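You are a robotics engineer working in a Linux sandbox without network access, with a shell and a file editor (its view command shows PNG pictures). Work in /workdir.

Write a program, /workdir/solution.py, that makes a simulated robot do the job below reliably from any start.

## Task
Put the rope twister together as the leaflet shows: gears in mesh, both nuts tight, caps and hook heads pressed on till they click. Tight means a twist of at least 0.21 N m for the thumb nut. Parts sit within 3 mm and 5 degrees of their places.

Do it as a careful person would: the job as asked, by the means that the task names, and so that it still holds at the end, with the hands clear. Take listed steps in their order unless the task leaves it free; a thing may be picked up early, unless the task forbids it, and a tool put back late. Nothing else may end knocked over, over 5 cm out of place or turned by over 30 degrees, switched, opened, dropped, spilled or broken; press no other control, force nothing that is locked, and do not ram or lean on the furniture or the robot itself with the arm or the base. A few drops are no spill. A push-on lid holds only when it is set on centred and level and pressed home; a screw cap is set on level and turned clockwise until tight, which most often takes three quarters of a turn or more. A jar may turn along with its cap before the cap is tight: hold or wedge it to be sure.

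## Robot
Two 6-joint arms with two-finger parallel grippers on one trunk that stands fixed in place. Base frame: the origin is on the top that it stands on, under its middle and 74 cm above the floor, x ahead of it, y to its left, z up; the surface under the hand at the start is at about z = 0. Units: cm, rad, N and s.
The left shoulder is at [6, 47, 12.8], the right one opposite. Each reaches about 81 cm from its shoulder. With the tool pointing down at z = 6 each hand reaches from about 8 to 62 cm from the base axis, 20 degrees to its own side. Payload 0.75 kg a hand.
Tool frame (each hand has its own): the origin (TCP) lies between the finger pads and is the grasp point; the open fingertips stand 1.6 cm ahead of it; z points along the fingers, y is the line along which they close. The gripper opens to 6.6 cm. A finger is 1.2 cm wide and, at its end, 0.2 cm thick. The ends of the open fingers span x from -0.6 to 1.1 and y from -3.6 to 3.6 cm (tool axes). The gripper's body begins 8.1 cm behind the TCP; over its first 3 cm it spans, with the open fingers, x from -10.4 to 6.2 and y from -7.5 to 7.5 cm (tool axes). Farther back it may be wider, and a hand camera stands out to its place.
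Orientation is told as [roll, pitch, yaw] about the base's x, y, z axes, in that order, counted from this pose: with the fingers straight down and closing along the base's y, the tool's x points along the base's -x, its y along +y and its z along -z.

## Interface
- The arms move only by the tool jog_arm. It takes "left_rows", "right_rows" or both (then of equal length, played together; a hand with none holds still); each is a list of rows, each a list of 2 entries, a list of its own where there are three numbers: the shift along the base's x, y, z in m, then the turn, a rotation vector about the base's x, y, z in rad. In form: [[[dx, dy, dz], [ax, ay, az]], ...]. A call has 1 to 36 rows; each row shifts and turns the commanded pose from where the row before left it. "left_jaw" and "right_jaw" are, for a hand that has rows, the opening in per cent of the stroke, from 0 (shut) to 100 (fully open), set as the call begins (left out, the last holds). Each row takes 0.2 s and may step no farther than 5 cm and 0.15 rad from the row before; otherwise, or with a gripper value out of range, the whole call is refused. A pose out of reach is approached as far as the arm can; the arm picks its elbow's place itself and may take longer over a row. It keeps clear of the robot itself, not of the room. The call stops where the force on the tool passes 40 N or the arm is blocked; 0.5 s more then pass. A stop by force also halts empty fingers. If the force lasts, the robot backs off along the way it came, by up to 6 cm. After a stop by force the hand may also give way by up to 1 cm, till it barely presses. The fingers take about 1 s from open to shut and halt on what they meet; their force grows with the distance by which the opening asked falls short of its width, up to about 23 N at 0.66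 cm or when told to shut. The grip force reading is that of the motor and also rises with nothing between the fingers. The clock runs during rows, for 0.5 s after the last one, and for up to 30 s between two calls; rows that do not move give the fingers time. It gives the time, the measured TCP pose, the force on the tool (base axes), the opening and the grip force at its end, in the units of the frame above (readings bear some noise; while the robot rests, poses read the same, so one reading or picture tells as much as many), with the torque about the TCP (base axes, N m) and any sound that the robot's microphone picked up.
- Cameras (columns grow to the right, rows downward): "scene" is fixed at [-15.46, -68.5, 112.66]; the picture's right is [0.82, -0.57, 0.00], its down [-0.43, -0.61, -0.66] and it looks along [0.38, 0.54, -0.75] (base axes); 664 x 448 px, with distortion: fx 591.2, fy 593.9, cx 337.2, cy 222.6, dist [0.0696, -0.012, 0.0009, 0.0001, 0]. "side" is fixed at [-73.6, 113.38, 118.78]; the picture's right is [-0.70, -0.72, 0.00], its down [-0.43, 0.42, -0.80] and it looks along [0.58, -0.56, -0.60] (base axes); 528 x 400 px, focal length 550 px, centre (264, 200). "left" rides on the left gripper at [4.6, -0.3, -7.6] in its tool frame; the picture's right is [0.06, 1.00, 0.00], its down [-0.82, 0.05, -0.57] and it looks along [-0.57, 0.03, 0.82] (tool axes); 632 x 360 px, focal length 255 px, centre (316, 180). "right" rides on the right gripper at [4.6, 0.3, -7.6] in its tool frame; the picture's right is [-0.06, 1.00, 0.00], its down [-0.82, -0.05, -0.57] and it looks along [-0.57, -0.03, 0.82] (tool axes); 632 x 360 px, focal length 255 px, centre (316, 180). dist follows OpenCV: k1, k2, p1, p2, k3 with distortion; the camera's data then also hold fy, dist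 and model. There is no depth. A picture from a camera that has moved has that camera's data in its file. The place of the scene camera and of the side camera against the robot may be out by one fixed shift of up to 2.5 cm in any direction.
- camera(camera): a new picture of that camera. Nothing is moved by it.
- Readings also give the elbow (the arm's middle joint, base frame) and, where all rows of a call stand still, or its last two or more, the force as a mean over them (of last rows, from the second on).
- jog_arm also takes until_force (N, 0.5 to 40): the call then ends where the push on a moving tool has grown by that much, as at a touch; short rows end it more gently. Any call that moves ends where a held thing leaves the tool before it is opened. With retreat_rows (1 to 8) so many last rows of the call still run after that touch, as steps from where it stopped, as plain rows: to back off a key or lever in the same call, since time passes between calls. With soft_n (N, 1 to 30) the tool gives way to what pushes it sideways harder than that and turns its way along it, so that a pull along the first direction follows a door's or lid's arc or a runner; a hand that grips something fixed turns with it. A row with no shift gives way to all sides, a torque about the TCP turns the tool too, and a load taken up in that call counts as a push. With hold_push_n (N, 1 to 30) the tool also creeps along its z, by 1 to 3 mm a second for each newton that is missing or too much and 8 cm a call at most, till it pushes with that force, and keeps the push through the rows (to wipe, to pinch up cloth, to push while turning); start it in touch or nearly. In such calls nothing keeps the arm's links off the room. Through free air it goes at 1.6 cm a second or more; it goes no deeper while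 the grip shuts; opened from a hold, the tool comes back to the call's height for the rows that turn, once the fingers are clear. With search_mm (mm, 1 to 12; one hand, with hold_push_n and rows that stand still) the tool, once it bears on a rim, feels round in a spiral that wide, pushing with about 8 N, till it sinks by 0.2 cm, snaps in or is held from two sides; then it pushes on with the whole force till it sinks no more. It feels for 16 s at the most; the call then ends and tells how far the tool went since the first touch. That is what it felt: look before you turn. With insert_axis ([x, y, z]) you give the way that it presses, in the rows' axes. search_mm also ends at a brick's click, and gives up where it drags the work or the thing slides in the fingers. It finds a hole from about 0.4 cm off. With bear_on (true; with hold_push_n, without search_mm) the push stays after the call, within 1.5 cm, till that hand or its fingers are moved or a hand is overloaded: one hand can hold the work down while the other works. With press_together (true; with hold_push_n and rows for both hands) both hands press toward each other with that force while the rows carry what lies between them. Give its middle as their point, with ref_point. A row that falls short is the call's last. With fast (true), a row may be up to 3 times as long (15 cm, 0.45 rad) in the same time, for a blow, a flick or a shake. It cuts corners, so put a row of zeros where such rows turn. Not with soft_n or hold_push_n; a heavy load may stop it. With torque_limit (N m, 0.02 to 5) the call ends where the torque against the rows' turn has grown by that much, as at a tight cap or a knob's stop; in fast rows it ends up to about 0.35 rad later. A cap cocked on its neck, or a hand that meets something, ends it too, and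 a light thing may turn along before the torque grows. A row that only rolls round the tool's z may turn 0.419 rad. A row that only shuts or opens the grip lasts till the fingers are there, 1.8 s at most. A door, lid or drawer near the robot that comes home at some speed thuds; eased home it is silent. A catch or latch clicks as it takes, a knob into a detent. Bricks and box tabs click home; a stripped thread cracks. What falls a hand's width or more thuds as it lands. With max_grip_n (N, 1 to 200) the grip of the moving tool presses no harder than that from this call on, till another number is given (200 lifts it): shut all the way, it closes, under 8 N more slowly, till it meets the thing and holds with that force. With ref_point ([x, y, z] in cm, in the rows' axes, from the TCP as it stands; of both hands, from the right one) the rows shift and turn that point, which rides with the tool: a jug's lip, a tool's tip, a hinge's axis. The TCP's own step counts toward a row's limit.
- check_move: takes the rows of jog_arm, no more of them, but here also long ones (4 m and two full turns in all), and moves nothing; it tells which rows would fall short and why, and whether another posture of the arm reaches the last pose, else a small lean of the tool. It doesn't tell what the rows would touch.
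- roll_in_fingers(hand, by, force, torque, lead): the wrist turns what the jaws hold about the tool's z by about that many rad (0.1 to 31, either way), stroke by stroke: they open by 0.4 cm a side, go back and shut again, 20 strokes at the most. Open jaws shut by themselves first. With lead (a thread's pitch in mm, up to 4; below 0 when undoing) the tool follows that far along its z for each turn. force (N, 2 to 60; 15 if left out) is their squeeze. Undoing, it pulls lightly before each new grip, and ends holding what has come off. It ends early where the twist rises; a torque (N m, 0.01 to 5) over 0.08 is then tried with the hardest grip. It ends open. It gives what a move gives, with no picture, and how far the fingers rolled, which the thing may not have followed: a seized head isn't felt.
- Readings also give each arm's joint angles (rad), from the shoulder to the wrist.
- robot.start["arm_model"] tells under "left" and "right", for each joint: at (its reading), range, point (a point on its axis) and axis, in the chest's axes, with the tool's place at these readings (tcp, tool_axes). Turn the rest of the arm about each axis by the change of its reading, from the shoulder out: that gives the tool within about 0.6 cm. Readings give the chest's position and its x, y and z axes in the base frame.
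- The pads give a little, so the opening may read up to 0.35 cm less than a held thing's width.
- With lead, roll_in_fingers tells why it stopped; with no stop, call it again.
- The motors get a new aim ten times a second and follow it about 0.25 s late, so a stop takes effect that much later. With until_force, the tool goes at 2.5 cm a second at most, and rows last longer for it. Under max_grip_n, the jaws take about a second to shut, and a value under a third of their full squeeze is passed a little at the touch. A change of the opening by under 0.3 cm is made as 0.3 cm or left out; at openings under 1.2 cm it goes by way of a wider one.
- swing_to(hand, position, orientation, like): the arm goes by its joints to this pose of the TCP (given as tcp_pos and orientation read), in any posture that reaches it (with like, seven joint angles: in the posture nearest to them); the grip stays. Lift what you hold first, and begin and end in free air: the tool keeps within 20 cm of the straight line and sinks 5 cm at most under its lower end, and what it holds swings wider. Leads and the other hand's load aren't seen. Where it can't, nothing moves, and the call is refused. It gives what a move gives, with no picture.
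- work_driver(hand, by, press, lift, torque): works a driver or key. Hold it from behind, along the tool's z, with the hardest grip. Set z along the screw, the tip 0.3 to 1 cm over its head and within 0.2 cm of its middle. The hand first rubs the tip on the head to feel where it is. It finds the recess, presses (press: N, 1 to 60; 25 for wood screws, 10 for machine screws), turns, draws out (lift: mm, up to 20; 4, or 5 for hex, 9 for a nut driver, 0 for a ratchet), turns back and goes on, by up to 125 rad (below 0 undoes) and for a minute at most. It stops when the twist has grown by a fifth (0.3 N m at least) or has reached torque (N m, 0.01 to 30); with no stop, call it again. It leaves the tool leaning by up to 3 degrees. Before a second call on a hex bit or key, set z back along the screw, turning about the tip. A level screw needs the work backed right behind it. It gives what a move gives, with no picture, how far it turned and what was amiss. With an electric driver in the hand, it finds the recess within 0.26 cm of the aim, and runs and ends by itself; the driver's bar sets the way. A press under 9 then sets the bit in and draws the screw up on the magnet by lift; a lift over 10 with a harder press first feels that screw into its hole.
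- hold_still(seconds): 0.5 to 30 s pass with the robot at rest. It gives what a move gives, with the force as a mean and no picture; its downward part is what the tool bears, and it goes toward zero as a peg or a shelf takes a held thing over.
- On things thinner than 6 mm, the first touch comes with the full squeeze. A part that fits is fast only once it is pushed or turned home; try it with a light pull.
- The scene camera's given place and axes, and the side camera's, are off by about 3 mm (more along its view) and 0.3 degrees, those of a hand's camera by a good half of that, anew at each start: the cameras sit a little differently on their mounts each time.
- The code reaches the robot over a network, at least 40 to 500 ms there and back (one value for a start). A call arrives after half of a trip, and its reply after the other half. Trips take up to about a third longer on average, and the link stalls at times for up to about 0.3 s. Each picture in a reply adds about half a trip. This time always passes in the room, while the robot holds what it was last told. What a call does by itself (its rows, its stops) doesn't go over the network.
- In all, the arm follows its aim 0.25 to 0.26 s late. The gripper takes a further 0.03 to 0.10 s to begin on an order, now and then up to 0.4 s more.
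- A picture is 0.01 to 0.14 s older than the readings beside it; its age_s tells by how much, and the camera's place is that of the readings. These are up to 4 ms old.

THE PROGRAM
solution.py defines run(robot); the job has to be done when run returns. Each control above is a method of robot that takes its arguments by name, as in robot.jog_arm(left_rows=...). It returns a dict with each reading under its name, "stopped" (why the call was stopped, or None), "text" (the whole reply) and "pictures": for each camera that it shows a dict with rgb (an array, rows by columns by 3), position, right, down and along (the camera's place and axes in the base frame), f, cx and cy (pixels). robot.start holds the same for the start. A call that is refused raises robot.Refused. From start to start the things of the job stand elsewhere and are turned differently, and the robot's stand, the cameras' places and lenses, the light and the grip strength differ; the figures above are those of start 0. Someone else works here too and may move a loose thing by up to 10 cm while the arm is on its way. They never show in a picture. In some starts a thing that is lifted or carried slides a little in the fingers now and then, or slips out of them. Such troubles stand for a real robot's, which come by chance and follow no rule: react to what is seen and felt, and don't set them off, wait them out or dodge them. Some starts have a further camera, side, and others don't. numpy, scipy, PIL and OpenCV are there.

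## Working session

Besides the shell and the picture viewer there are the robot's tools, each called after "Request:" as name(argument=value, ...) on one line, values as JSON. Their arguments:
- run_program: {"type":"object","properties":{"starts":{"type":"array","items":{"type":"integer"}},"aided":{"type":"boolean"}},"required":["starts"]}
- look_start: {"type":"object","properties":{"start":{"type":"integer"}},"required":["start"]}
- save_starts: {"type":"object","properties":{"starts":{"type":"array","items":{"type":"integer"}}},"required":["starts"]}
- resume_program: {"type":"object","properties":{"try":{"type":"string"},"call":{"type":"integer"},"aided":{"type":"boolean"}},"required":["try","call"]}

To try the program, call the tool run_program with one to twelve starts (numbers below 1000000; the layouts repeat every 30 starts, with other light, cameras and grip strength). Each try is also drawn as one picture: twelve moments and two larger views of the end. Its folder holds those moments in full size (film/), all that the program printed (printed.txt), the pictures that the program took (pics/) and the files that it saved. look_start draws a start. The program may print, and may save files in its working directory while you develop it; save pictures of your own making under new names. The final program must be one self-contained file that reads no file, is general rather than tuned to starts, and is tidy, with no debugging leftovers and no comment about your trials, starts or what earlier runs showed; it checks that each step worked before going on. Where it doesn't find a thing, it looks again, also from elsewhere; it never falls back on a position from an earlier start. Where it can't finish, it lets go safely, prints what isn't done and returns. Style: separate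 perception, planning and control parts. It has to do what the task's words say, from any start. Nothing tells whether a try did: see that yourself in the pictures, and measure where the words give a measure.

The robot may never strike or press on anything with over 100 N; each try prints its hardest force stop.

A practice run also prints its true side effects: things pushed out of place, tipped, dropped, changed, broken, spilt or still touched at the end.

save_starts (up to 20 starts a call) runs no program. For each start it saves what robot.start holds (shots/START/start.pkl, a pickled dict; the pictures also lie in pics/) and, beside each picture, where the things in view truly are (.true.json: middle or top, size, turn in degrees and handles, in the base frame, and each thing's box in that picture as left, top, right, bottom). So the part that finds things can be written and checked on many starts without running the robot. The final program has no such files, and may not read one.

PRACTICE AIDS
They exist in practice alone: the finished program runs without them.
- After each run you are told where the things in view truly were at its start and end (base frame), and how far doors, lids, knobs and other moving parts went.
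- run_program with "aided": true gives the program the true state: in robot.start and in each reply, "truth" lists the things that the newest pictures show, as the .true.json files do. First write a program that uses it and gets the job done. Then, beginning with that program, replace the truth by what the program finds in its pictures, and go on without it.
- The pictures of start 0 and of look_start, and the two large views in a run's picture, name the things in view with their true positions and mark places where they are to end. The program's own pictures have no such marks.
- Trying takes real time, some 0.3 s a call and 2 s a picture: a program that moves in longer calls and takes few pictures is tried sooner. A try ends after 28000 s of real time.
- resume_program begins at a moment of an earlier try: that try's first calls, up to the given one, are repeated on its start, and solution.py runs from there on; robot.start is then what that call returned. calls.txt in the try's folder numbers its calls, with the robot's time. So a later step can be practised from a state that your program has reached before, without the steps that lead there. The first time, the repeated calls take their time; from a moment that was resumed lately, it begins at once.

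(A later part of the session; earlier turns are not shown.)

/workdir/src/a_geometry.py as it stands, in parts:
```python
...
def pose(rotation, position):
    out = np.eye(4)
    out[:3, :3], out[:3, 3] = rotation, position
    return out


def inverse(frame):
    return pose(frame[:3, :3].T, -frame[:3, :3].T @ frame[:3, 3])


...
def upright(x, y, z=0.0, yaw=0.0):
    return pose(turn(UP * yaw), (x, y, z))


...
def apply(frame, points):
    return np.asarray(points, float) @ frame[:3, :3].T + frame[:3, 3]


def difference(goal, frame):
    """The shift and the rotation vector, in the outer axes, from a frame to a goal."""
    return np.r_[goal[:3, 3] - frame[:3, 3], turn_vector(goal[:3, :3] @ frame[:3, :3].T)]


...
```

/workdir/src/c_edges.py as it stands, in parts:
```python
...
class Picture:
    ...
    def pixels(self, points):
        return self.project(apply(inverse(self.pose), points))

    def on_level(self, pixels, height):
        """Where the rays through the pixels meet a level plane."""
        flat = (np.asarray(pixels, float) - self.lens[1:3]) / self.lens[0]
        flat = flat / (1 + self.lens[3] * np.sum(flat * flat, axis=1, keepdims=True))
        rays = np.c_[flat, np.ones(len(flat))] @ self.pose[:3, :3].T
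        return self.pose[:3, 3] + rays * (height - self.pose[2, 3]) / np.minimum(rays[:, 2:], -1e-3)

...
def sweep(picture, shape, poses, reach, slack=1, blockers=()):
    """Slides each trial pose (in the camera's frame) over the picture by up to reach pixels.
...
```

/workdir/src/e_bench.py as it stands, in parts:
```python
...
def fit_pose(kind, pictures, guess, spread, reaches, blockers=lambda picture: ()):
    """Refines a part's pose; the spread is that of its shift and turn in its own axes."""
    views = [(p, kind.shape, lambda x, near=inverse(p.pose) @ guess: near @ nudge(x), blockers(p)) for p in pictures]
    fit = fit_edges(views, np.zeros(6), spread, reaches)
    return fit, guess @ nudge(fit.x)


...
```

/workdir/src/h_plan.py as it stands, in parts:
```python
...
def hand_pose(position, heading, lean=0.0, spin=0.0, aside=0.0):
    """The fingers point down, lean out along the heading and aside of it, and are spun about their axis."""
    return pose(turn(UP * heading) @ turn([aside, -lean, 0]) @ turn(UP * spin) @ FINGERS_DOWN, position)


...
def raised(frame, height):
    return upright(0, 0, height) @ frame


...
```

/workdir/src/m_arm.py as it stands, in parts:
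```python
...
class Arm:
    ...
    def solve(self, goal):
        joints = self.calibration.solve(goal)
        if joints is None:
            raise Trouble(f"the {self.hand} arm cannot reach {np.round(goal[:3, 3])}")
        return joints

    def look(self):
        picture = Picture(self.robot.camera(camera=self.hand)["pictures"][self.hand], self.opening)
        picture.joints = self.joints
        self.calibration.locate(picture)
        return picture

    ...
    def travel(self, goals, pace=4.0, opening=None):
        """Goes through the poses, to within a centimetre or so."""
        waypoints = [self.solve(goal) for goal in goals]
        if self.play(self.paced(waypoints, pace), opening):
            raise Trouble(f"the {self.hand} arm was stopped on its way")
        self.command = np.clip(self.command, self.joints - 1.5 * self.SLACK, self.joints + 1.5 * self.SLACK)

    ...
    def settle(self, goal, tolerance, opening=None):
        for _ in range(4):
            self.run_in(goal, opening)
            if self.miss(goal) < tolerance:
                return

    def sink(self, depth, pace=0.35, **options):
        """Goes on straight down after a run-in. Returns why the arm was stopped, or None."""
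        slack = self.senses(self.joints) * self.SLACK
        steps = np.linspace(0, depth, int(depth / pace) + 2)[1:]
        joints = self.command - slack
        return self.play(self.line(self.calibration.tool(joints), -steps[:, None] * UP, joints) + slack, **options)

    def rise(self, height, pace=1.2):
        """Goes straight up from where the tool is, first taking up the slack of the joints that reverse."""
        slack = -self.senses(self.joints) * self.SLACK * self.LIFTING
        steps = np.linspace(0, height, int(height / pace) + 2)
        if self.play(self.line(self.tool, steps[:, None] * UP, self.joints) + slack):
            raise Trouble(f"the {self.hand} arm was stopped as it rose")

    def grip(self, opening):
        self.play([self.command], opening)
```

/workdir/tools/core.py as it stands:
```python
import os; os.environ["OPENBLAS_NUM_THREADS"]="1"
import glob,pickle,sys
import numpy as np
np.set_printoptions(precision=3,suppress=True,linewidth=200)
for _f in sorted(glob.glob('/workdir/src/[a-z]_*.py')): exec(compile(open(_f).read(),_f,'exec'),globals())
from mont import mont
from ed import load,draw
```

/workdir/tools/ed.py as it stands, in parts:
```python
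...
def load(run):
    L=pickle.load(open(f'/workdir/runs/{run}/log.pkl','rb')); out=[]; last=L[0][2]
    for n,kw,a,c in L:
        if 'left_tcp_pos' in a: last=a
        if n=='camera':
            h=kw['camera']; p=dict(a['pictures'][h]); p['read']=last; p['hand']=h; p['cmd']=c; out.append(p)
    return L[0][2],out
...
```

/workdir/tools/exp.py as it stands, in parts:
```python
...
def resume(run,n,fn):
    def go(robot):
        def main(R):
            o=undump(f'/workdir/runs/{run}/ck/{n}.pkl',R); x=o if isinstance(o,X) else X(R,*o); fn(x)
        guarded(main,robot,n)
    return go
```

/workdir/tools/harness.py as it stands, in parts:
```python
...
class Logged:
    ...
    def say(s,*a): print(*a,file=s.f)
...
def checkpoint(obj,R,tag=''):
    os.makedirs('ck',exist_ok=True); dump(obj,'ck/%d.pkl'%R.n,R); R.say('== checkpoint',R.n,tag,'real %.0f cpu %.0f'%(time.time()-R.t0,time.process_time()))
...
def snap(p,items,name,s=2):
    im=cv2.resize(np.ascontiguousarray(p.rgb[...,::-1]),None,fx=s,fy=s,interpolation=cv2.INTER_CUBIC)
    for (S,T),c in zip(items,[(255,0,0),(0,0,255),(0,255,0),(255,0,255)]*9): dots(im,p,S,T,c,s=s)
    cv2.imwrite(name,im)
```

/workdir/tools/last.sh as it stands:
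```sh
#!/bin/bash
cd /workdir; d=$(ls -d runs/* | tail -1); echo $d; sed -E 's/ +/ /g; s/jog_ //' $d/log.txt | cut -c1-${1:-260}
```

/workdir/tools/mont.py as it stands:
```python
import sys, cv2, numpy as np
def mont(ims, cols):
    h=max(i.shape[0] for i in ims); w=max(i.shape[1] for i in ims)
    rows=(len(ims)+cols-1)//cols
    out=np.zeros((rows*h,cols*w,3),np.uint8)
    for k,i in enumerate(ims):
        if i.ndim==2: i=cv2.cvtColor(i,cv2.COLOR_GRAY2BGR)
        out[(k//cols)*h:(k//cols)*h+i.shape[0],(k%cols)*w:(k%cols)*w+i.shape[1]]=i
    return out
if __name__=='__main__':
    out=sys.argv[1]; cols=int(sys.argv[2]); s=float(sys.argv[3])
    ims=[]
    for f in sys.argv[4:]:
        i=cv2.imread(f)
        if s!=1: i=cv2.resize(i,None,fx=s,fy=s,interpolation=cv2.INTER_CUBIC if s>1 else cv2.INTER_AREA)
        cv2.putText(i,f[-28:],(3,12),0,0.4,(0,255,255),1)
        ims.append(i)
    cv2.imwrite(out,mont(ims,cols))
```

Request:
resume_program(try="016_start0", call=379, aided=true)

```text
start 0: the program ran to its end; ended at 732 s after 68 calls; force stops 1, the hardest at 45 N; side effects: none; picture: runs/019_start0/film.png
truly, at the start (base frame, cm): centre gear middle [43.3, 28.7, 1.7], turned -22.0 degrees; crank gear middle [15.3, -5.4, 3.2], turned 108.0 degrees; horseshoe plate middle [41.5, 44.6, 0.5], turned 70.0 degrees; small gear middle [14.5, 14.4, 2.0], turned -165.0 degrees; small gear middle [50.2, -22.9, 2.0], turned 91.0 degrees; small gear middle [47.1, -14.8, 2.0], turned -169.0 degrees; plate spacer middle [14.9, 22.3, 0.7], turned 126.0 degrees; plate spacer middle [22.6, 12.3, 0.7], turned -148.0 degrees; hook head middle [27.5, 36.1, 2.1], turned 37.0 degrees; hook head middle [28.6, -4.0, 2.1], turned 110.0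 degrees; hook head middle [25.3, 30.3, 2.1], turned -17.0 degrees; thumb nut middle [21.5, 6.9, 0.9], turned -101.0 degrees; axle cap middle [16.9, -16.6, 0.8], turned 61.0 degrees; thumb nut middle [39.8, -10.7, 0.9], turned 122.0 degrees; axle cap middle [42.1, -18.8, 0.8], turned -101.0 degrees; rope twister leaflet middle [61.5, 10.7, 13.3], turned -90.0 degrees
truly, at the end (base frame, cm): centre gear middle [34.5, 14.7, 3.5], turned -44.0 degrees; crank gear middle [34.5, 7.6, 5.0], turned -86.0 degrees; horseshoe plate middle [34.5, 15.6, 3.6], turned -90.0 degrees; small gear middle [30.0, 12.1, 3.8], turned -139.0 degrees; small gear middle [39.0, 12.1, 3.8], turned 158.0 degrees; hook head middle [38.9, 12.1, 7.2], turned -150.0 degrees; hook head middle [28.6, -4.0, 2.1], turned 110.0 degrees; hook head middle [34.5, 19.9, 6.6], turned -45.0 degrees; thumb nut middle [39.0, 17.3, 5.7], turned 152.0 degrees; axle cap middle [22.7, -6.5, 0.8], turned 57.0 degrees; thumb nut middle [32.8, -2.4, 0.9], turned 135.0 degrees; axle cap middle [34.5, 14.8, 6.1], turned -24.0 degrees; rope twister leaflet middle [61.5, 10.7, 13.3], turned -90.0 degrees; guide bridge middle [31.5, -30.8, 1.1], turned -90.0 degrees; grooved backer middle [44.5, -31.0, 1.5], turned -90.0 degrees; dowel blank middle [47.0, -52.7, 2.8], turned -90.0 degrees
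```

```bash
cd /workdir; tools/last.sh 220 | grep -v '^# .* t[0-9]* l [0-9][0-9]* .*op [0-9.]* $' | head -80; ls runs/019_start0
```

```text
runs/019_start0
# 380 t652 l 8 [-9.4 17.37 -2.83] {'left_jaw': 100.0} -> [25.3, 31.53, 11.7] F [6.2, -5.1, 0.4] op 6.59 stops so far: 1, the hardest at 45 N
found hook head [23.79 29.80 -0.17] yaw -1.3 tilt 0.3 0.84
# 382 t653 l 3 [ 0.18 -1.94 -2.1 ] {'left_jaw': 60.61} -> [25.52, 29.83, 10.23] F [0.0, 1.3, 4.7] op 4.0 stops so far: 1, the hardest at 45 N
# 383 t656 l 10 [-0.18 0.25 -2.54] -> [25.31, 30.0, 7.75] F [-0.4, 0.7, 4.8] op 4.0 stops so far: 1, the hardest at 45 N
near [23.76 29.82 -0.16] yaw -1.3 tilt 0.2 0.79
# 385 t659 l 11 [ 0.02 -0.18 -0.85] -> [25.37, 29.78, 6.85] F [1.5, -1.1, 3.9] op 4.0 stops so far: 1, the hardest at 45 N
# 386 t661 l 8 [-0.03 0.04 -4.57] -> [25.41, 29.77, 2.26] F [0.3, -0.8, 3.5] op 4.0 stops so far: 1, the hardest at 45 N
miss [ 0.011 0.03 -0.062 -0.003 -0.002 0.007]
both [23.78 29.80 -0.30] yaw -1.3 tilt 0.3 0.69
# 388 t663 l 1 [0. 0. 0.] {'left_jaw': 0.0} -> [25.32, 29.83, 2.16] F [0.3, -0.9, 3.4] op 1.89 stops so far: 1, the hardest at 45 N
moved by grip [-0.091 0.062 -0.092 0.001 0.002 -0. ]
# 389 t665 l 7 [ 0.18 -0.31 11.56] -> [25.27, 29.7, 12.58] F [0.8, -0.5, -4.6] op 1.89 stops so far: 1, the hardest at 45 N
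in hand [-0.037 -0.027 -0.101 0.035 0.04 0. ] 0.83 tool frame [ 0.172 -0.003 2.285] tilt [0. 0.05 0.001]
# 391 t667 l 7 [ 9.04 -10.01 -0.79] -> [34.35, 19.94, 12.47] F [-5.4, 5.2, -1.8] op 1.89 stops so far: 1, the hardest at 45 N
# 392 t670 l 10 [-0.23 0.08 -3.41] -> [34.37, 19.66, 9.58] F [0.8, 0.0, 3.0] op 1.89 stops so far: 1, the hardest at 45 N
sight True [ 0.013 -0.003 0.023 0.026 0.066 0.007]
in hand [-0.015 0.01 -0.007 0.008 0.006 -0. ] 0.79 tool frame [ 0.187 -0.014 2.291] tilt [0.004 0.06 0.001]
err mm [-0.389 -0.744 7.607 9.727 19.919 -3.508]
# 394 t673 l 11 [-0.01 0.11 -0.76] -> [34.41, 19.78, 8.83] F [1.2, -0.5, 3.1] op 1.89 stops so far: 1, the hardest at 45 N
sight True [ 0.02 -0.011 0.042 0.073 0.141 0.015]
err mm [ 0.338 0.267 0.191 -0.105 -1.345 -2.042]
# 396 t675 l 4 [-0.01 0.01 -1.2 ] -> [34.39, 19.76, 7.75] F [1.1, -0.6, 5.0] op 1.89 stops so far: 1, the hardest at 45 N
 at mm [ 0.132 0.082 9.438 -2.04 -4.096 -2.495]
[('hook ', [34.4, 20.2, 7.6], 6)]
# 398 t676 l 2 [-0.01 0. -0.5 ] -> [34.44, 19.69, 7.43] F [0.2, 0.8, 10.6] op 1.89 stops so far: 1, the hardest at 45 N
 at mm [ 0.685 -0.642 6.315 -3.61 -6.22 -1.557]
[('hook ', [34.5, 20.1, 7.3], 6)]
# 400 t678 l 2 [-0.01 0. -0.5 ] -> [34.47, 19.62, 7.22] F [-1.5, 0.0, 13.2] op 1.89 stops so far: 1, the hardest at 45 N
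 at mm [ 1.122 -1.449 4.237 -8.902 -11.26 -3.804]
[('hook ', [34.5, 20.0, 7.1], 1)]
# 402 t679 l 2 [-0.01 0. -0.5 ] -> [34.49, 19.55, 6.93] F [-0.9, 0.2, 16.5] op 1.88 stops so far: 1, the hardest at 45 N
 at mm [ 1.397 -2.252 1.339 -13.27 -14.827 -3.725]
[('hook ', [34.5, 19.9, 7.0], 2)]
# 404 t680 l 2 [-0.01 0. -0.5 ] -> [34.49, 19.55, 6.26] F [0.3, 1.0, 15.4] op 1.86 heard: snap | stops so far: 1, the hardest at 45 N
 at mm [ 1.165 -2.306 -5.302 -12.643 -11.945 -2.196]
[('hook ', [34.5, 19.9, 6.6], 2)]
# 406 t682 l 1 [0. 0. 0.] {'left_jaw': 40.91} -> [34.49, 19.62, 5.87] F [0.5, 1.1, 10.4] op 2.62 stops so far: 1, the hardest at 45 N
# 407 t684 l 7 [ 0.38 -0.47 8.26] -> [34.47, 19.44, 11.89] F [-0.3, -0.8, -5.0] op 2.65 stops so far: 1, the hardest at 45 N
rise [ 0.033 -0.221 5.989 -0.006 0.008 0.005]
placed [-5.28 -0.02 2.91] yaw 56.8 tilt 0.3 0.80
== checkpoint 408 real 40 cpu 2
# 409 t687 l 9 [-7.18 17.62 -1.59] {'left_jaw': 100.0} -> [27.51, 36.77, 11.7] F [6.9, -3.8, 0.7] op 6.55 stops so far: 1, the hardest at 45 N
found hook head [25.77 35.75 -0.04] yaw -1.2 tilt 0.3 0.92
# 411 t688 l 3 [ 0.34 -1.24 -1.89] {'left_jaw': 60.61} -> [27.91, 35.67, 10.45] F [0.8, 0.3, 4.3] op 3.95 stops so far: 1, the hardest at 45 N
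# 412 t691 l 10 [-0.19 0.19 -2.51] -> [27.7, 35.79, 7.97] F [0.3, 0.3, 4.1] op 3.95 stops so far: 1, the hardest at 45 N
near [25.74 35.72 -0.02] yaw -1.2 tilt 0.4 0.84
# 414 t694 l 11 [-0.04 -0.06 -0.97] -> [27.73, 35.77, 7.01] F [1.4, -0.5, 4.1] op 3.95 stops so far: 1, the hardest at 45 N
# 415 t697 l 8 [-0.05 0.04 -4.64] -> [27.57, 35.82, 2.33] F [0.3, -0.8, 4.0] op 3.95 stops so far: 1, the hardest at 45 N
miss [ 0.188 -0.095 -0.047 -0.003 -0.006 0.006]
both [25.77 35.70 -0.23] yaw -1.2 tilt 0.7 0.71
# 417 t698 l 1 [0. 0. 0.] {'left_jaw': 0.0} -> [27.57, 35.84, 2.24] F [0.4, 0.9, 1.9] op 1.89 stops so far: 1, the hardest at 45 N
moved by grip [-0.009 0.022 -0.087 0. 0.001 -0. ]
# 418 t700 l 6 [ 0.16 -0.24 11.35] -> [27.35, 35.71, 12.54] F [0.6, -1.2, -6.6] op 1.89 stops so far: 1, the hardest at 45 N
in hand [ 0.013 0.018 -0.141 0.024 0.039 -0.001] 0.89 tool frame [0.014 0.003 2.392] tilt [-0.003 0.043 0. ]
# 420 t707 l 28 [ 11.28 -23.7 -0.68] -> [38.92, 12.16, 12.34] F [-7.2, 7.9, -2.6] op 1.89 stops so far: 1, the hardest at 45 N
# 421 t710 l 10 [-0.02 0.01 -4.31] -> [39.11, 12.03, 8.45] F [1.7, -1.2, 3.4] op 1.89 stops so far: 1, the hardest at 45 N
sight True [-0.025 -0.025 0.195 -0.356 -0.295 -0.023]
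in hand [ 0.037 -0.009 0.047 -0.008 -0.008 -0. ] 0.86 tool frame [ 0.048 -0.008 2.342] tilt [-0.006 0.054 0.001]
err mm [ 2.576 0.402 -4.102 16.608 7.714 2.251]
# 423 t713 l 12 [-0.27 0. 0.42] -> [38.81, 11.93, 8.91] F [1.7, -1.5, 2.7] op 1.89 stops so far: 1, the hardest at 45 N
sight True [-0.056 0.018 0.081 -0.328 -0.199 -0.174]
err mm [-0.185 -0.891 0.5 5.428 -1.933 -5.777]
# 425 t716 l 12 [ 0.03 0.1 -0.05] -> [38.85, 12.07, 8.84] F [1.9, -1.5, 4.1] op 1.89 stops so far: 1, the hardest at 45 N
sight True [-0.054 0.009 0.092 -0.238 -0.062 -0.115]
err mm [ 0.005 0.38 -0.192 -3.194 -2.059 4.509]
# 427 t718 l 4 [-0.02 0.01 -1.2 ] -> [38.86, 12.02, 7.81] F [2.3, -1.2, 5.7] op 1.89 stops so far: 1, the hardest at 45 N
 at mm [ 0.131 -0.19 9.59 -5.536 -4.184 3.83 ]
[('hook ', [39.2, 12.0, 7.6], 4), ('hook ', [34.5, 19.9, 6.6], 1)]
# 429 t720 l 2 [-0.01 0. -0.5 ] -> [38.87, 12.01, 7.5] F [0.9, -0.6, 8.8] op 1.89 stops so far: 1, the hardest at 45 N
 at mm [ 0.285 -0.261 6.48 -6.996 -5.857 4.912]
[('hook ', [39.2, 12.0, 7.3], 4), ('hook ', [34.5, 19.9, 6.6], 1)]
# 431 t721 l 2 [-0.01 0. -0.5 ] -> [38.9, 11.97, 7.37] F [0.5, 0.3, 13.3] op 1.89 stops so far: 1, the hardest at 45 N
 at mm [ 0.668 -0.749 5.126 -11.024 -9.665 4.795]
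[('hook ', [39.2, 12.0, 7.2], 5), ('hook ', [34.5, 19.9, 6.6], 1)]
# 433 t722 l 2 [-0.01 0. -0.5 ] -> [38.94, 11.97, 7.07] F [1.0, -0.4, 15.0] op 1.88 stops so far: 1, the hardest at 45 N
 at mm [ 1.148 -0.784 2.203 -13.321 -13.866 4.395]
[('hook ', [39.2, 12.0, 7.1], 4), ('hook ', [34.5, 19.9, 6.6], 1)]
# 435 t723 l 2 [-0.01 0. -0.5 ] -> [39.02, 11.91, 6.63] F [-0.8, 0.5, 14.1] op 1.88 stops so far: 1, the hardest at 45 N
 at mm [ 1.982 -1.302 -2.165 -15.703 -16.941 3.387]
calls.txt
ck
film
film.png
log.txt
pics
pics.pkl
printed.txt
s387.png
s390.png
s393.png
s408.png
s416.png
s419.png
s422.png
s447.png
solution.py
```

```bash
cd /workdir; tools/last.sh 220 | tail -n +82 | head -30; cd runs/019_start0; python3 ../../tools/mont.py /workdir/tmp/m.png 2 0.6 s390.png s393.png s408.png s447.png
```

```text
# 437 t725 l 2 [-0.01 0. -0.5 ] -> [39.08, 11.89, 6.16] F [1.8, -0.5, 13.5] op 1.88 stops so far: 1, the hardest at 45 N
 at mm [ 2.559 -1.49 -6.903 -16.355 -18.061 3.295]
[('hook ', [39.1, 12.1, 7.0], 2), ('hook ', [34.5, 19.9, 6.6], 1)]
# 439 t726 l 2 [-0.01 0. -0.5 ] -> [39.13, 11.87, 5.79] F [1.6, -1.0, 15.2] op 1.69 stops so far: 1, the hardest at 45 N
 at mm [ 3.046 -1.668 -10.54 -17.288 -19.638 3.134]
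[('hook ', [39.1, 12.1, 7.1], 2), ('hook ', [34.5, 19.9, 6.6], 1)]
# 441 t727 l 2 [-0.01 0. -0.5 ] -> [39.14, 11.84, 5.77] F [2.4, -1.7, 24.4] op 1.69 stops so far: 1, the hardest at 45 N
 at mm [ 3.291 -2.117 -10.717 -20.941 -23.024 3.006]
[('hook ', [39.1, 12.1, 7.1], 1), ('hook ', [34.5, 19.9, 6.6], 1)]
# 443 t729 l 2 [-0.01 0. -0.5 ] -> [39.15, 11.83, 5.75] F [0.7, 0.9, 31.9] op 1.69 stops so far: 1, the hardest at 45 N
 at mm [ 3.47 -2.244 -10.88 -23.642 -25.661 4.212]
[('hook ', [39.1, 12.1, 7.1], 1), ('hook ', [34.5, 19.9, 6.6], 1)]
# 445 t730 l 1 [0. 0. 0.] {'left_jaw': 40.91} -> [38.95, 11.43, 5.77] F [0.0, -2.6, 28.9] op 2.7 stops so far: 1, the hardest at 45 N
# 446 t732 l 7 [ 0.38 -0.86 10.48] -> [39.03, 11.3, 11.47] F [-0.5, 0.5, -4.8] op 2.7 stops so far: 1, the hardest at 45 N
rise [ 0.11 -0.19 5.674 0.003 0.015 0.002]
placed [2.67 4.62 3.67] yaw -94.5 tilt 2.3 0.73
== checkpoint 447 real 103 cpu 3
real 103 cpu 3
```

View /workdir/tmp/m.png

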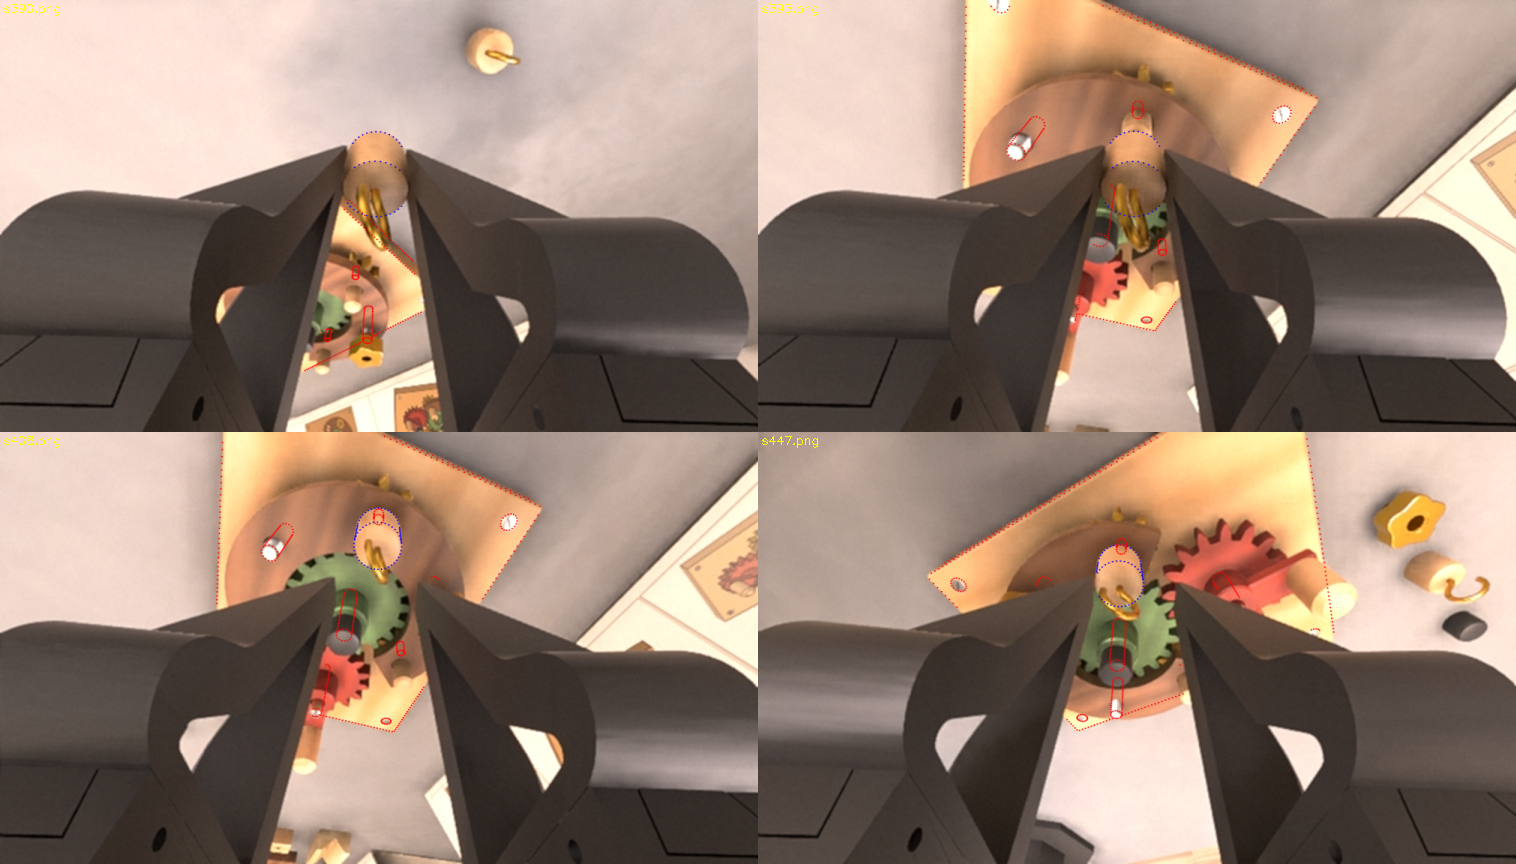

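```bash
cd /workdir
cd tools; cat > wirefit.py <<'E'
from core import *
from shapefit import overlay
P,W=pickle.load(open('/workdir/tmp/p5.pkl','rb'))
def line(p):
    r,zc,zs,end=p[:4]
    a=np.linspace(-0.9,end,22)
    ring=np.c_[r*np.cos(a),0*a,zc+r*np.sin(a)]
    stem=np.array([[0,0,2.1],[0,0,zs]])
    return np.vstack([stem,ring])
ims=[]
for i in range(35,39):
    q=P[i]
    for c,yaw in (((25.3,30.3),-17),((27.5,36.1),37)):
        S=HOOK.shape
        T=q.pose@sweep(q,S,[inverse(q.pose)@upright(c[0]-.6,c[1]-.6)],30,1)[0][1]
        f,T=fit_pose(HOOK,[q],upright(*q.on_level(q.pixels([T[:3,3]]),0)[0,:2],0,np.radians(yaw)),(.3,.3,.1,.003,.003,.001),(3,2,1.5,1.5))
        u=q.pixels([T[:3,3]+2*UP])[0]; s=4.5
        im=cv2.warpAffine(np.ascontiguousarray(q.rgb[...,::-1]),np.array([[s,0,180-s*u[0]],[0,s,180-s*u[1]]]),(360,360),flags=cv2.INTER_CUBIC)
        for v in (q.pixels(apply(T,line([.62,3.35,2.5,3.7])))-u)*s+180: cv2.circle(im,tuple(np.rint(v).astype(int)),2,(255,0,0),-1)
        ims.append(im)
cv2.imwrite('/workdir/tmp/m.png',mont(ims,4))
E
python3 wirefit.py
```

```text
(no output)
```

View /workdir/tmp/m.png

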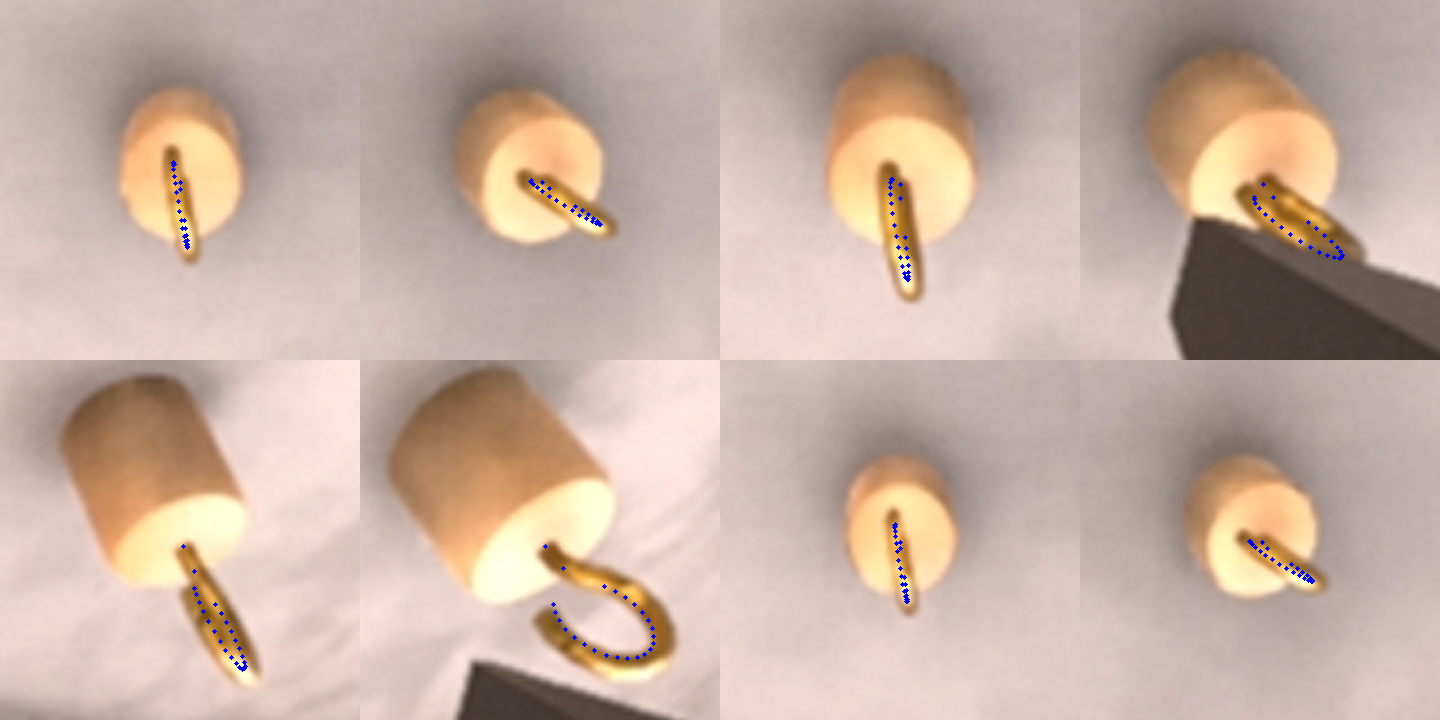

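```bash
cd /workdir; cat > solution.py <<'E'
import sys; sys.path.insert(0,'/workdir/tools')
from exp import *
def main(x):
    L,Q,B,R=x.L,x.Q,x.B,x.R
    def tr():
        L.look(); h=[t for t in R.truth if t['name']=='hook head' and t['centre'][2]>4 and t['centre'][0]>37]; R.say([(t['centre'],t['yaw'],t['tilt']) for t in h]); return h
    yaw=np.radians(tr()[0]['yaw'])
    c=apply(B.base,[*SHORT_PINS[0],0]); 
    opts=[pose(hand_pose(0*UP,yaw+a)[:3,:3],c+UP*5.3)@upright(*-GRIP_CENTRE) for a in (0,np.pi)]
    G=min(opts,key=lambda g:abs(L.calibration.solve(g)[5]) if L.calibration.solve(g) is not None else 9)
    L.travel([raised(G,5)],opening=1.4); L.settle(raised(G,2.6),.1); snap(L.look(),[],'a.png'); L.sink(2.2); R.say(difference(L.tool,G)); snap(L.look(),[],'b.png')
    L.grip(0); R.say(difference(L.tool,G)); tr()
    for i in range(9):
        st=L.sink(.5); R.say(difference(L.tool,G)); tr()
        if st or 'snap' in L.reply['text']: break
    snap(L.look(),[],'c.png'); L.grip(1.4); L.rise(5); tr(); checkpoint(x,R)
run=resume('019_start0',447,main)
E
```

```text
(no output)
```

Request:
resume_program(try="019_start0", call=447, aided=true)

```text
start 0: the program ran to its end; ended at 757 s after 19 calls; force stops 0; side effects: none; picture: runs/020_start0/film.png
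truly, at the start (base frame, cm): centre gear middle [43.3, 28.7, 1.7], turned -22.0 degrees; crank gear middle [15.3, -5.4, 3.2], turned 108.0 degrees; horseshoe plate middle [41.5, 44.6, 0.5], turned 70.0 degrees; small gear middle [14.5, 14.4, 2.0], turned -165.0 degrees; small gear middle [50.2, -22.9, 2.0], turned 91.0 degrees; small gear middle [47.1, -14.8, 2.0], turned -169.0 degrees; plate spacer middle [14.9, 22.3, 0.7], turned 126.0 degrees; plate spacer middle [22.6, 12.3, 0.7], turned -148.0 degrees; hook head middle [27.5, 36.1, 2.1], turned 37.0 degrees; hook head middle [28.6, -4.0, 2.1], turned 110.0 degrees; hook head middle [25.3, 30.3, 2.1], turned -17.0 degrees; thumb nut middle [21.5, 6.9, 0.9], turned -101.0 degrees; axle cap middle [16.9, -16.6, 0.8], turned 61.0 degrees; thumb nut middle [39.8, -10.7, 0.9], turned 122.0 degrees; axle cap middle [42.1, -18.8, 0.8], turned -101.0 degrees; rope twister leaflet middle [61.5, 10.7, 13.3], turned -90.0 degrees
truly, at the end (base frame, cm): centre gear middle [34.5, 14.7, 3.5], turned -44.0 degrees; crank gear middle [34.5, 7.6, 5.0], turned -86.0 degrees; horseshoe plate middle [34.5, 15.6, 3.6], turned -90.0 degrees; small gear middle [30.0, 12.1, 3.8], turned -139.0 degrees; small gear middle [39.0, 12.1, 3.8], turned 156.0 degrees; small gear middle [34.5, 19.9, 3.8], turned -80.0 degrees; hook head middle [39.0, 12.2, 6.6], turned -152.0 degrees; hook head middle [28.6, -4.0, 2.1], turned 110.0 degrees; hook head middle [34.5, 19.9, 6.6], turned -45.0 degrees; thumb nut middle [39.0, 17.3, 5.7], turned 152.0 degrees; axle cap middle [22.7, -6.5, 0.8], turned 57.0 degrees; thumb nut middle [32.8, -2.4, 0.9], turned 135.0 degrees; axle cap middle [34.5, 14.8, 6.1], turned -24.0 degrees; rope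 twister leaflet middle [61.5, 10.7, 13.3], turned -90.0 degrees; guide bridge middle [31.5, -30.8, 1.1], turned -90.0 degrees; grooved backer middle [44.5, -31.0, 1.5], turned -90.0 degrees
```

```bash
cd /workdir; sed -i 's#s/jog_ //#s/jog_ //; s/stops so far.*//#' tools/last.sh; tools/last.sh 200; cd $(ls -d runs/* | tail -1); python3 ../../tools/mont.py /workdir/tmp/m.png 2 0.5 a.png b.png c.png
```

```text
runs/020_start0
[([38.9, 12.1, 7.2], -150.0, 3)]
# 449 t740 l 36 [0.02 0.87 0.87] {'left_jaw': 21.21} -> [39.16, 11.97, 13.95] F [0.1, 0.0, -1.0] op 1.4 
# 450 t743 l 10 [-0.2 0.2 -4.53] -> [39.07, 12.3, 10.29] F [0.0, 1.5, 2.7] op 1.4 
# 451 t746 l 12 [-0.01 -0.06 1.13] -> [39.06, 12.26, 11.34] F [2.5, -2.4, 4.0] op 1.4 
# 453 t748 l 7 [-0.03 0.01 -2.2 ] -> [39.05, 12.23, 9.32] F [2.5, -1.1, 3.2] op 1.4 
[ 0. -0.004 0.499 -0.005 -0.003 0.002]
# 455 t750 l 1 [0. 0. 0.] {'left_jaw': 0.0} -> [39.05, 12.25, 9.19] F [2.7, -2.2, 5.9] op 0.2 
[ 0.006 0.016 0.369 -0.005 -0.004 0.003]
[([38.9, 12.1, 7.2], -152.0, 2)]
# 457 t751 l 2 [-0.01 0. -0.5 ] -> [39.08, 12.17, 9.12] F [3.7, -3.1, 13.3] op 0.2 
[ 0.032 -0.055 0.297 -0.009 -0.007 0.003]
[([38.9, 12.0, 7.1], -152.0, 3)]
# 459 t752 l 2 [-0.01 0. -0.5 ] -> [39.12, 12.18, 8.91] F [0.6, -0.3, 11.6] op 0.2 
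[ 0.071 -0.046 0.091 -0.012 -0.011 0.004]
[([39.0, 12.0, 6.9], -152.0, 3)]
# 461 t754 l 2 [-0.01 0. -0.5 ] -> [39.13, 12.16, 8.64] F [-0.3, -0.1, 13.3] op 0.2 heard: snap | 
[ 0.07 -0.056 -0.176 -0.014 -0.013 0.003]
[([39.0, 12.0, 6.6], -152.0, 3)]
# 464 t755 l 1 [0. 0. 0.] {'left_jaw': 21.21} -> [39.18, 12.13, 8.49] F [-0.5, 0.5, 9.7] op 1.37 
# 465 t757 l 6 [ 0.3 -0.27 8.19] -> [39.22, 11.99, 13.5] F [-1.3, 0.9, -5.2] op 1.4 
[([39.0, 12.2, 6.6], -152.0, 2)]
== checkpoint 466 real 27 cpu 1
real 27 cpu 1
```

```bash
cd /workdir
cd tools; cat > truth.py <<'E'
import json,glob,numpy as np
def things(s):
    out={}
    for f in glob.glob(f'/workdir/shots/{s%30}/pics/*.true.json'):
        for t in json.load(open(f))['things']: out[(t['name'],tuple(t['centre']))]=t
    return list(out.values())
PARTS=('centre gear','small gear','crank gear','plate spacer','horseshoe plate','thumb nut','axle cap','hook head')
E
python3 - <<'E'
from truth import *
import cv2
im=np.full((1100,900,3),255,np.uint8)
px=lambda x,y:(int(450-y*7),int(750-x*9)) 
px=lambda x,y:(int(480-y*8),int(800-x*8))
names=set()
for s in range(30):
    T=things(s); L=[t for t in T if t['name']=='rope twister leaflet'][0]
    P=[t for t in T if t['name'] in PARTS]
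    names|={t['name'] for t in T}
    near=max((t['centre'][0]+t['size'][0]/2-(L['centre'][0]-L['size'][1]/2),t['name'],t['centre'][:2]) for t in P if abs(t['centre'][1]-L['centre'][1])<26)
    if s<14: print(s,len(P),L['centre'],L['yaw'],'%.1f'%near[0],near[1:], [(t['name'][:9],t['centre'][:2]) for t in T if t['name'] in('guide bridge','drilling jig leaflet')])
    for t in T:
        c=t['centre']
        if t['name'] in PARTS: cv2.circle(im,px(*c[:2]),int(t['size'][0]*4),{'ce':(0,160,0),'cr':(0,0,255),'ho':(0,80,160)}.get(t['name'][:2],(0,0,0)) if t['name']!='hook head' else (0,0,0),1)
        else:
            a=np.radians(t['yaw']); R=np.array([[np.cos(a),-np.sin(a)],[np.sin(a),np.cos(a)]])
            cv2.polylines(im,[np.array([px(*(c[:2]+R@(np.array(t['size'][:2])*k/2))) for k in ((1,1),(1,-1),(-1,-1),(-1,1))])],True,(255,150,0),1)
for sh in ((6,47),(6,-47)): cv2.circle(im,px(*sh),56*8,(255,0,255),1); cv2.circle(im,px(*sh),60,(255,0,255),1)
cv2.circle(im,px(0,0),20,(255,0,255),2)
cv2.imwrite('/workdir/tmp/m.png',im[100:900]); print(names)
E
```

```text
0 15 [61.5, 10.7, 13.3] -90.0 -2.8 ('small gear', [47.1, -14.8]) []Traceback (most recent call last):
  File "<stdin>", line 8, in <module>
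IndexError: list index out of range
```

View /workdir/tmp/m.png

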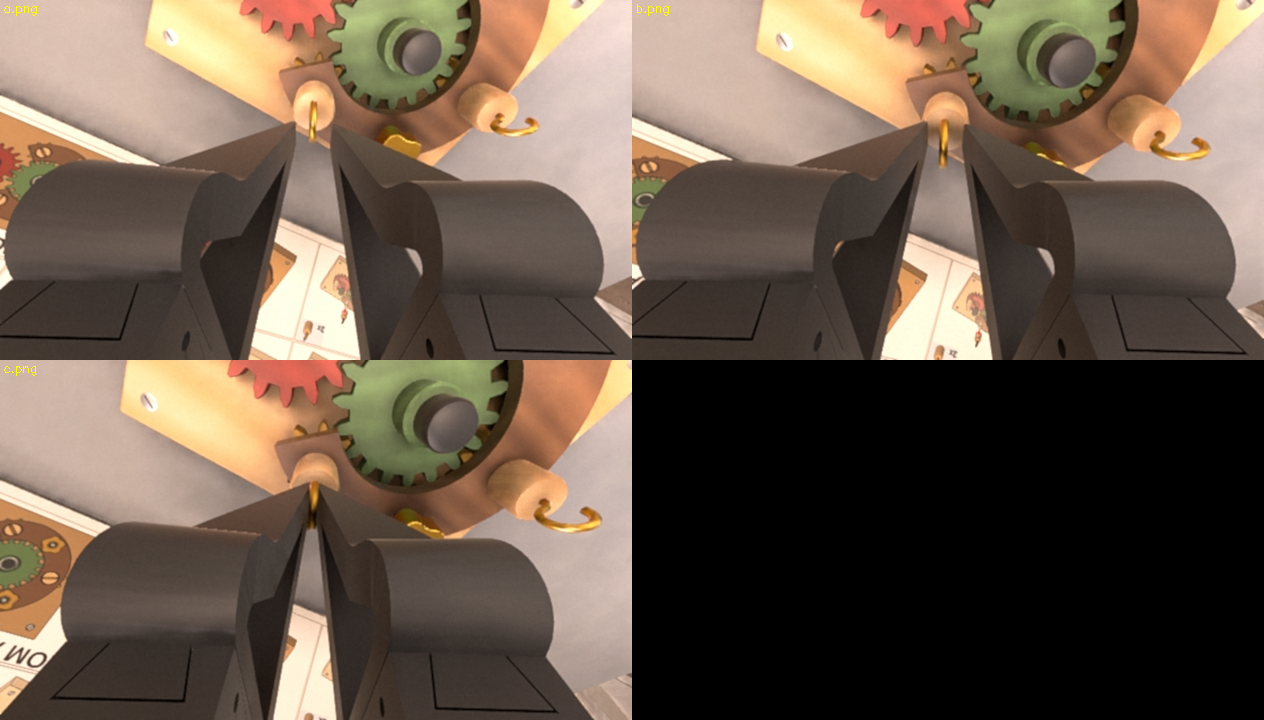

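```bash
cd /workdir/tools; python3 - <<'E'
from truth import *
import cv2
im=np.full((1100,900,3),255,np.uint8)
px=lambda x,y:(int(480-y*8),int(800-x*8))
names=set()
for s in range(30):
    T=things(s); L=[t for t in T if 'leaflet' in t['name']]
    P=[t for t in T if t['name'] in PARTS]
    names|={t['name'] for t in T}
    if s<16: print(s,len(P),[(t['name'][:9],t['centre'][:2],t['yaw']) for t in T if t['name'] not in PARTS][:3])
    for t in T:
        c=t['centre']
        if t['name'] in PARTS: cv2.circle(im,px(*c[:2]),int(t['size'][0]*4),{'ce':(0,160,0),'cr':(0,0,255),'ho':(0,80,160)}.get(t['name'][:2],(0,0,0)) if t['name']!='hook head' else (0,0,0),1)
        else:
            a=np.radians(t['yaw']); R=np.array([[np.cos(a),-np.sin(a)],[np.sin(a),np.cos(a)]])
            cv2.polylines(im,[np.array([px(*(c[:2]+R@(np.array(t['size'][:2])*k/2))) for k in ((1,1),(1,-1),(-1,-1),(-1,1))])],True,(255,150,0),1)
for sh in ((6,47),(6,-47)): cv2.circle(im,px(*sh),56*8,(255,0,255),1); cv2.circle(im,px(*sh),60,(255,0,255),1)
cv2.circle(im,px(0,0),20,(255,0,255),2)
cv2.imwrite('/workdir/tmp/m.png',im[100:900]); print(names)
E
python3 mont.py /workdir/tmp/m2.png 3 0.75 ../shots/{1,2,3,5,7,11}/pics/000_scene.png
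```

```text
0 15 [('rope twis', [61.5, 10.7], -90.0)]
1 15 [('dowel bla', [47.0, -47.7], -90.0)]
2 15 [('rope twis', [61.7, 12.8], -90.0)]
3 15 [('dowel bla', [42.0, -47.7], -90.0)]
4 15 [('dowel bla', [47.0, -52.7], -90.0)]
5 15 [('dowel bla', [47.0, -52.7], -90.0)]
6 15 [('dowel bla', [47.0, -52.7], -90.0)]
7 15 [('dowel bla', [47.0, -52.7], -90.0)]
8 15 [('dowel bla', [47.0, -52.7], -90.0)]
9 15 [('dowel bla', [47.0, -52.7], -90.0)]
10 15 [('dowel bla', [42.0, -47.7], -90.0)]
11 15 [('guide bri', [31.5, -30.8], -90.0)]
12 15 [('guide bri', [31.5, -30.7], -90.0)]
13 15 [('guide bri', [31.5, -30.8], -90.0)]
14 15 [('dowel bla', [47.0, -47.7], -90.0)]
15 15 [('dowel bla', [47.0, -52.7], -90.0)]
{'axle cap', 'crank gear', 'hook head', 'small gear', 'guide bridge', 'dowel blank', 'centre gear', 'rope twister leaflet', 'horseshoe plate', 'thumb nut', 'plate spacer'}
```

View /workdir/tmp/m.png

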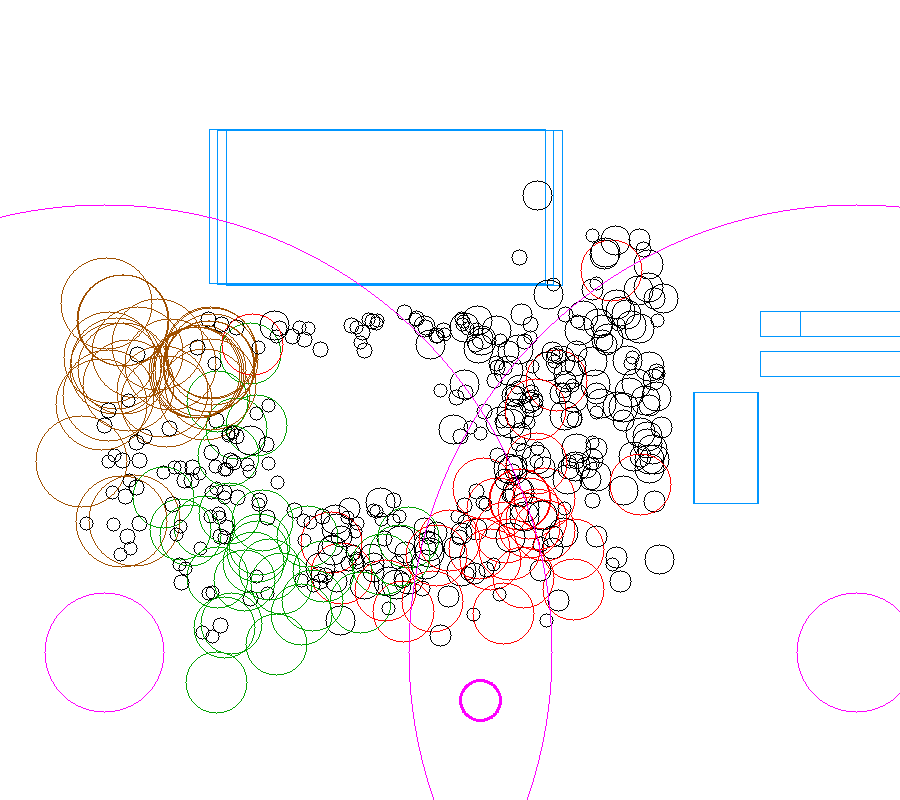

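View /workdir/tmp/m2.png

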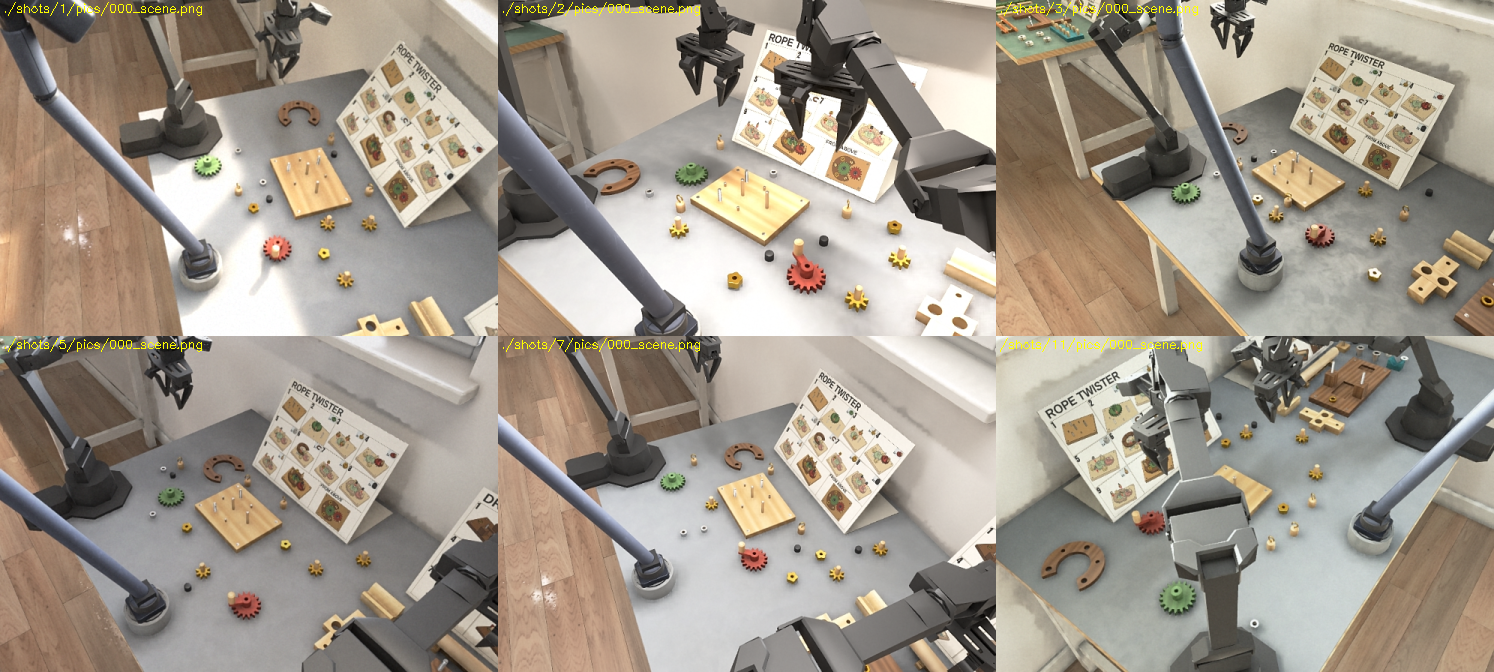

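```bash
cd /workdir/tools; python3 - <<'E'
from core import *
import json
ims=[]
for s,cam,h in ((2,'scene','left'),(2,'scene','right'),(0,'side','left'),(0,'side','right'),(1,'scene','left'),(0,'scene','left')):
    st=pickle.load(open(f'/workdir/shots/{s}/start.pkl','rb')); p=st['pictures'][cam]
    C=pose(np.array([p['right'],p['down'],p['along']]).T,p['position'])
    T=pose(Rotation.from_euler('xyz',st[h+'_orientation']).as_matrix()@FINGERS_DOWN,st[h+'_tcp_pos'])
    pr=lambda X:(lambda q:q[:,:2]/q[:,2:]*p['f']+(p['cx'],p['cy']))(apply(inverse(C)@T,X))
    u=pr([[0,0,-8]])[0]; k=2.2 if s==2 else 3.5
    im=cv2.warpAffine(np.ascontiguousarray(p['rgb'][...,::-1]),np.array([[k,0,220-k*u[0]],[0,k,220-k*u[1]]]),(440,440),flags=cv2.INTER_CUBIC)
    im=(255*(im/255.)**.6).astype(np.uint8)
    b=(pr([[-10.4,-7.5,-8.1],[6.2,-7.5,-8.1],[6.2,7.5,-8.1],[-10.4,7.5,-8.1]])-u)*k+220
    cv2.polylines(im,[b.astype(int)],True,(0,0,255),1); cv2.line(im,tuple(b[0].astype(int)),tuple(b[3].astype(int)),(0,255,0),1)
    ims.append(im)
cv2.imwrite('/workdir/tmp/m.png',mont(ims,3))
E
```

```text
(no output)
```

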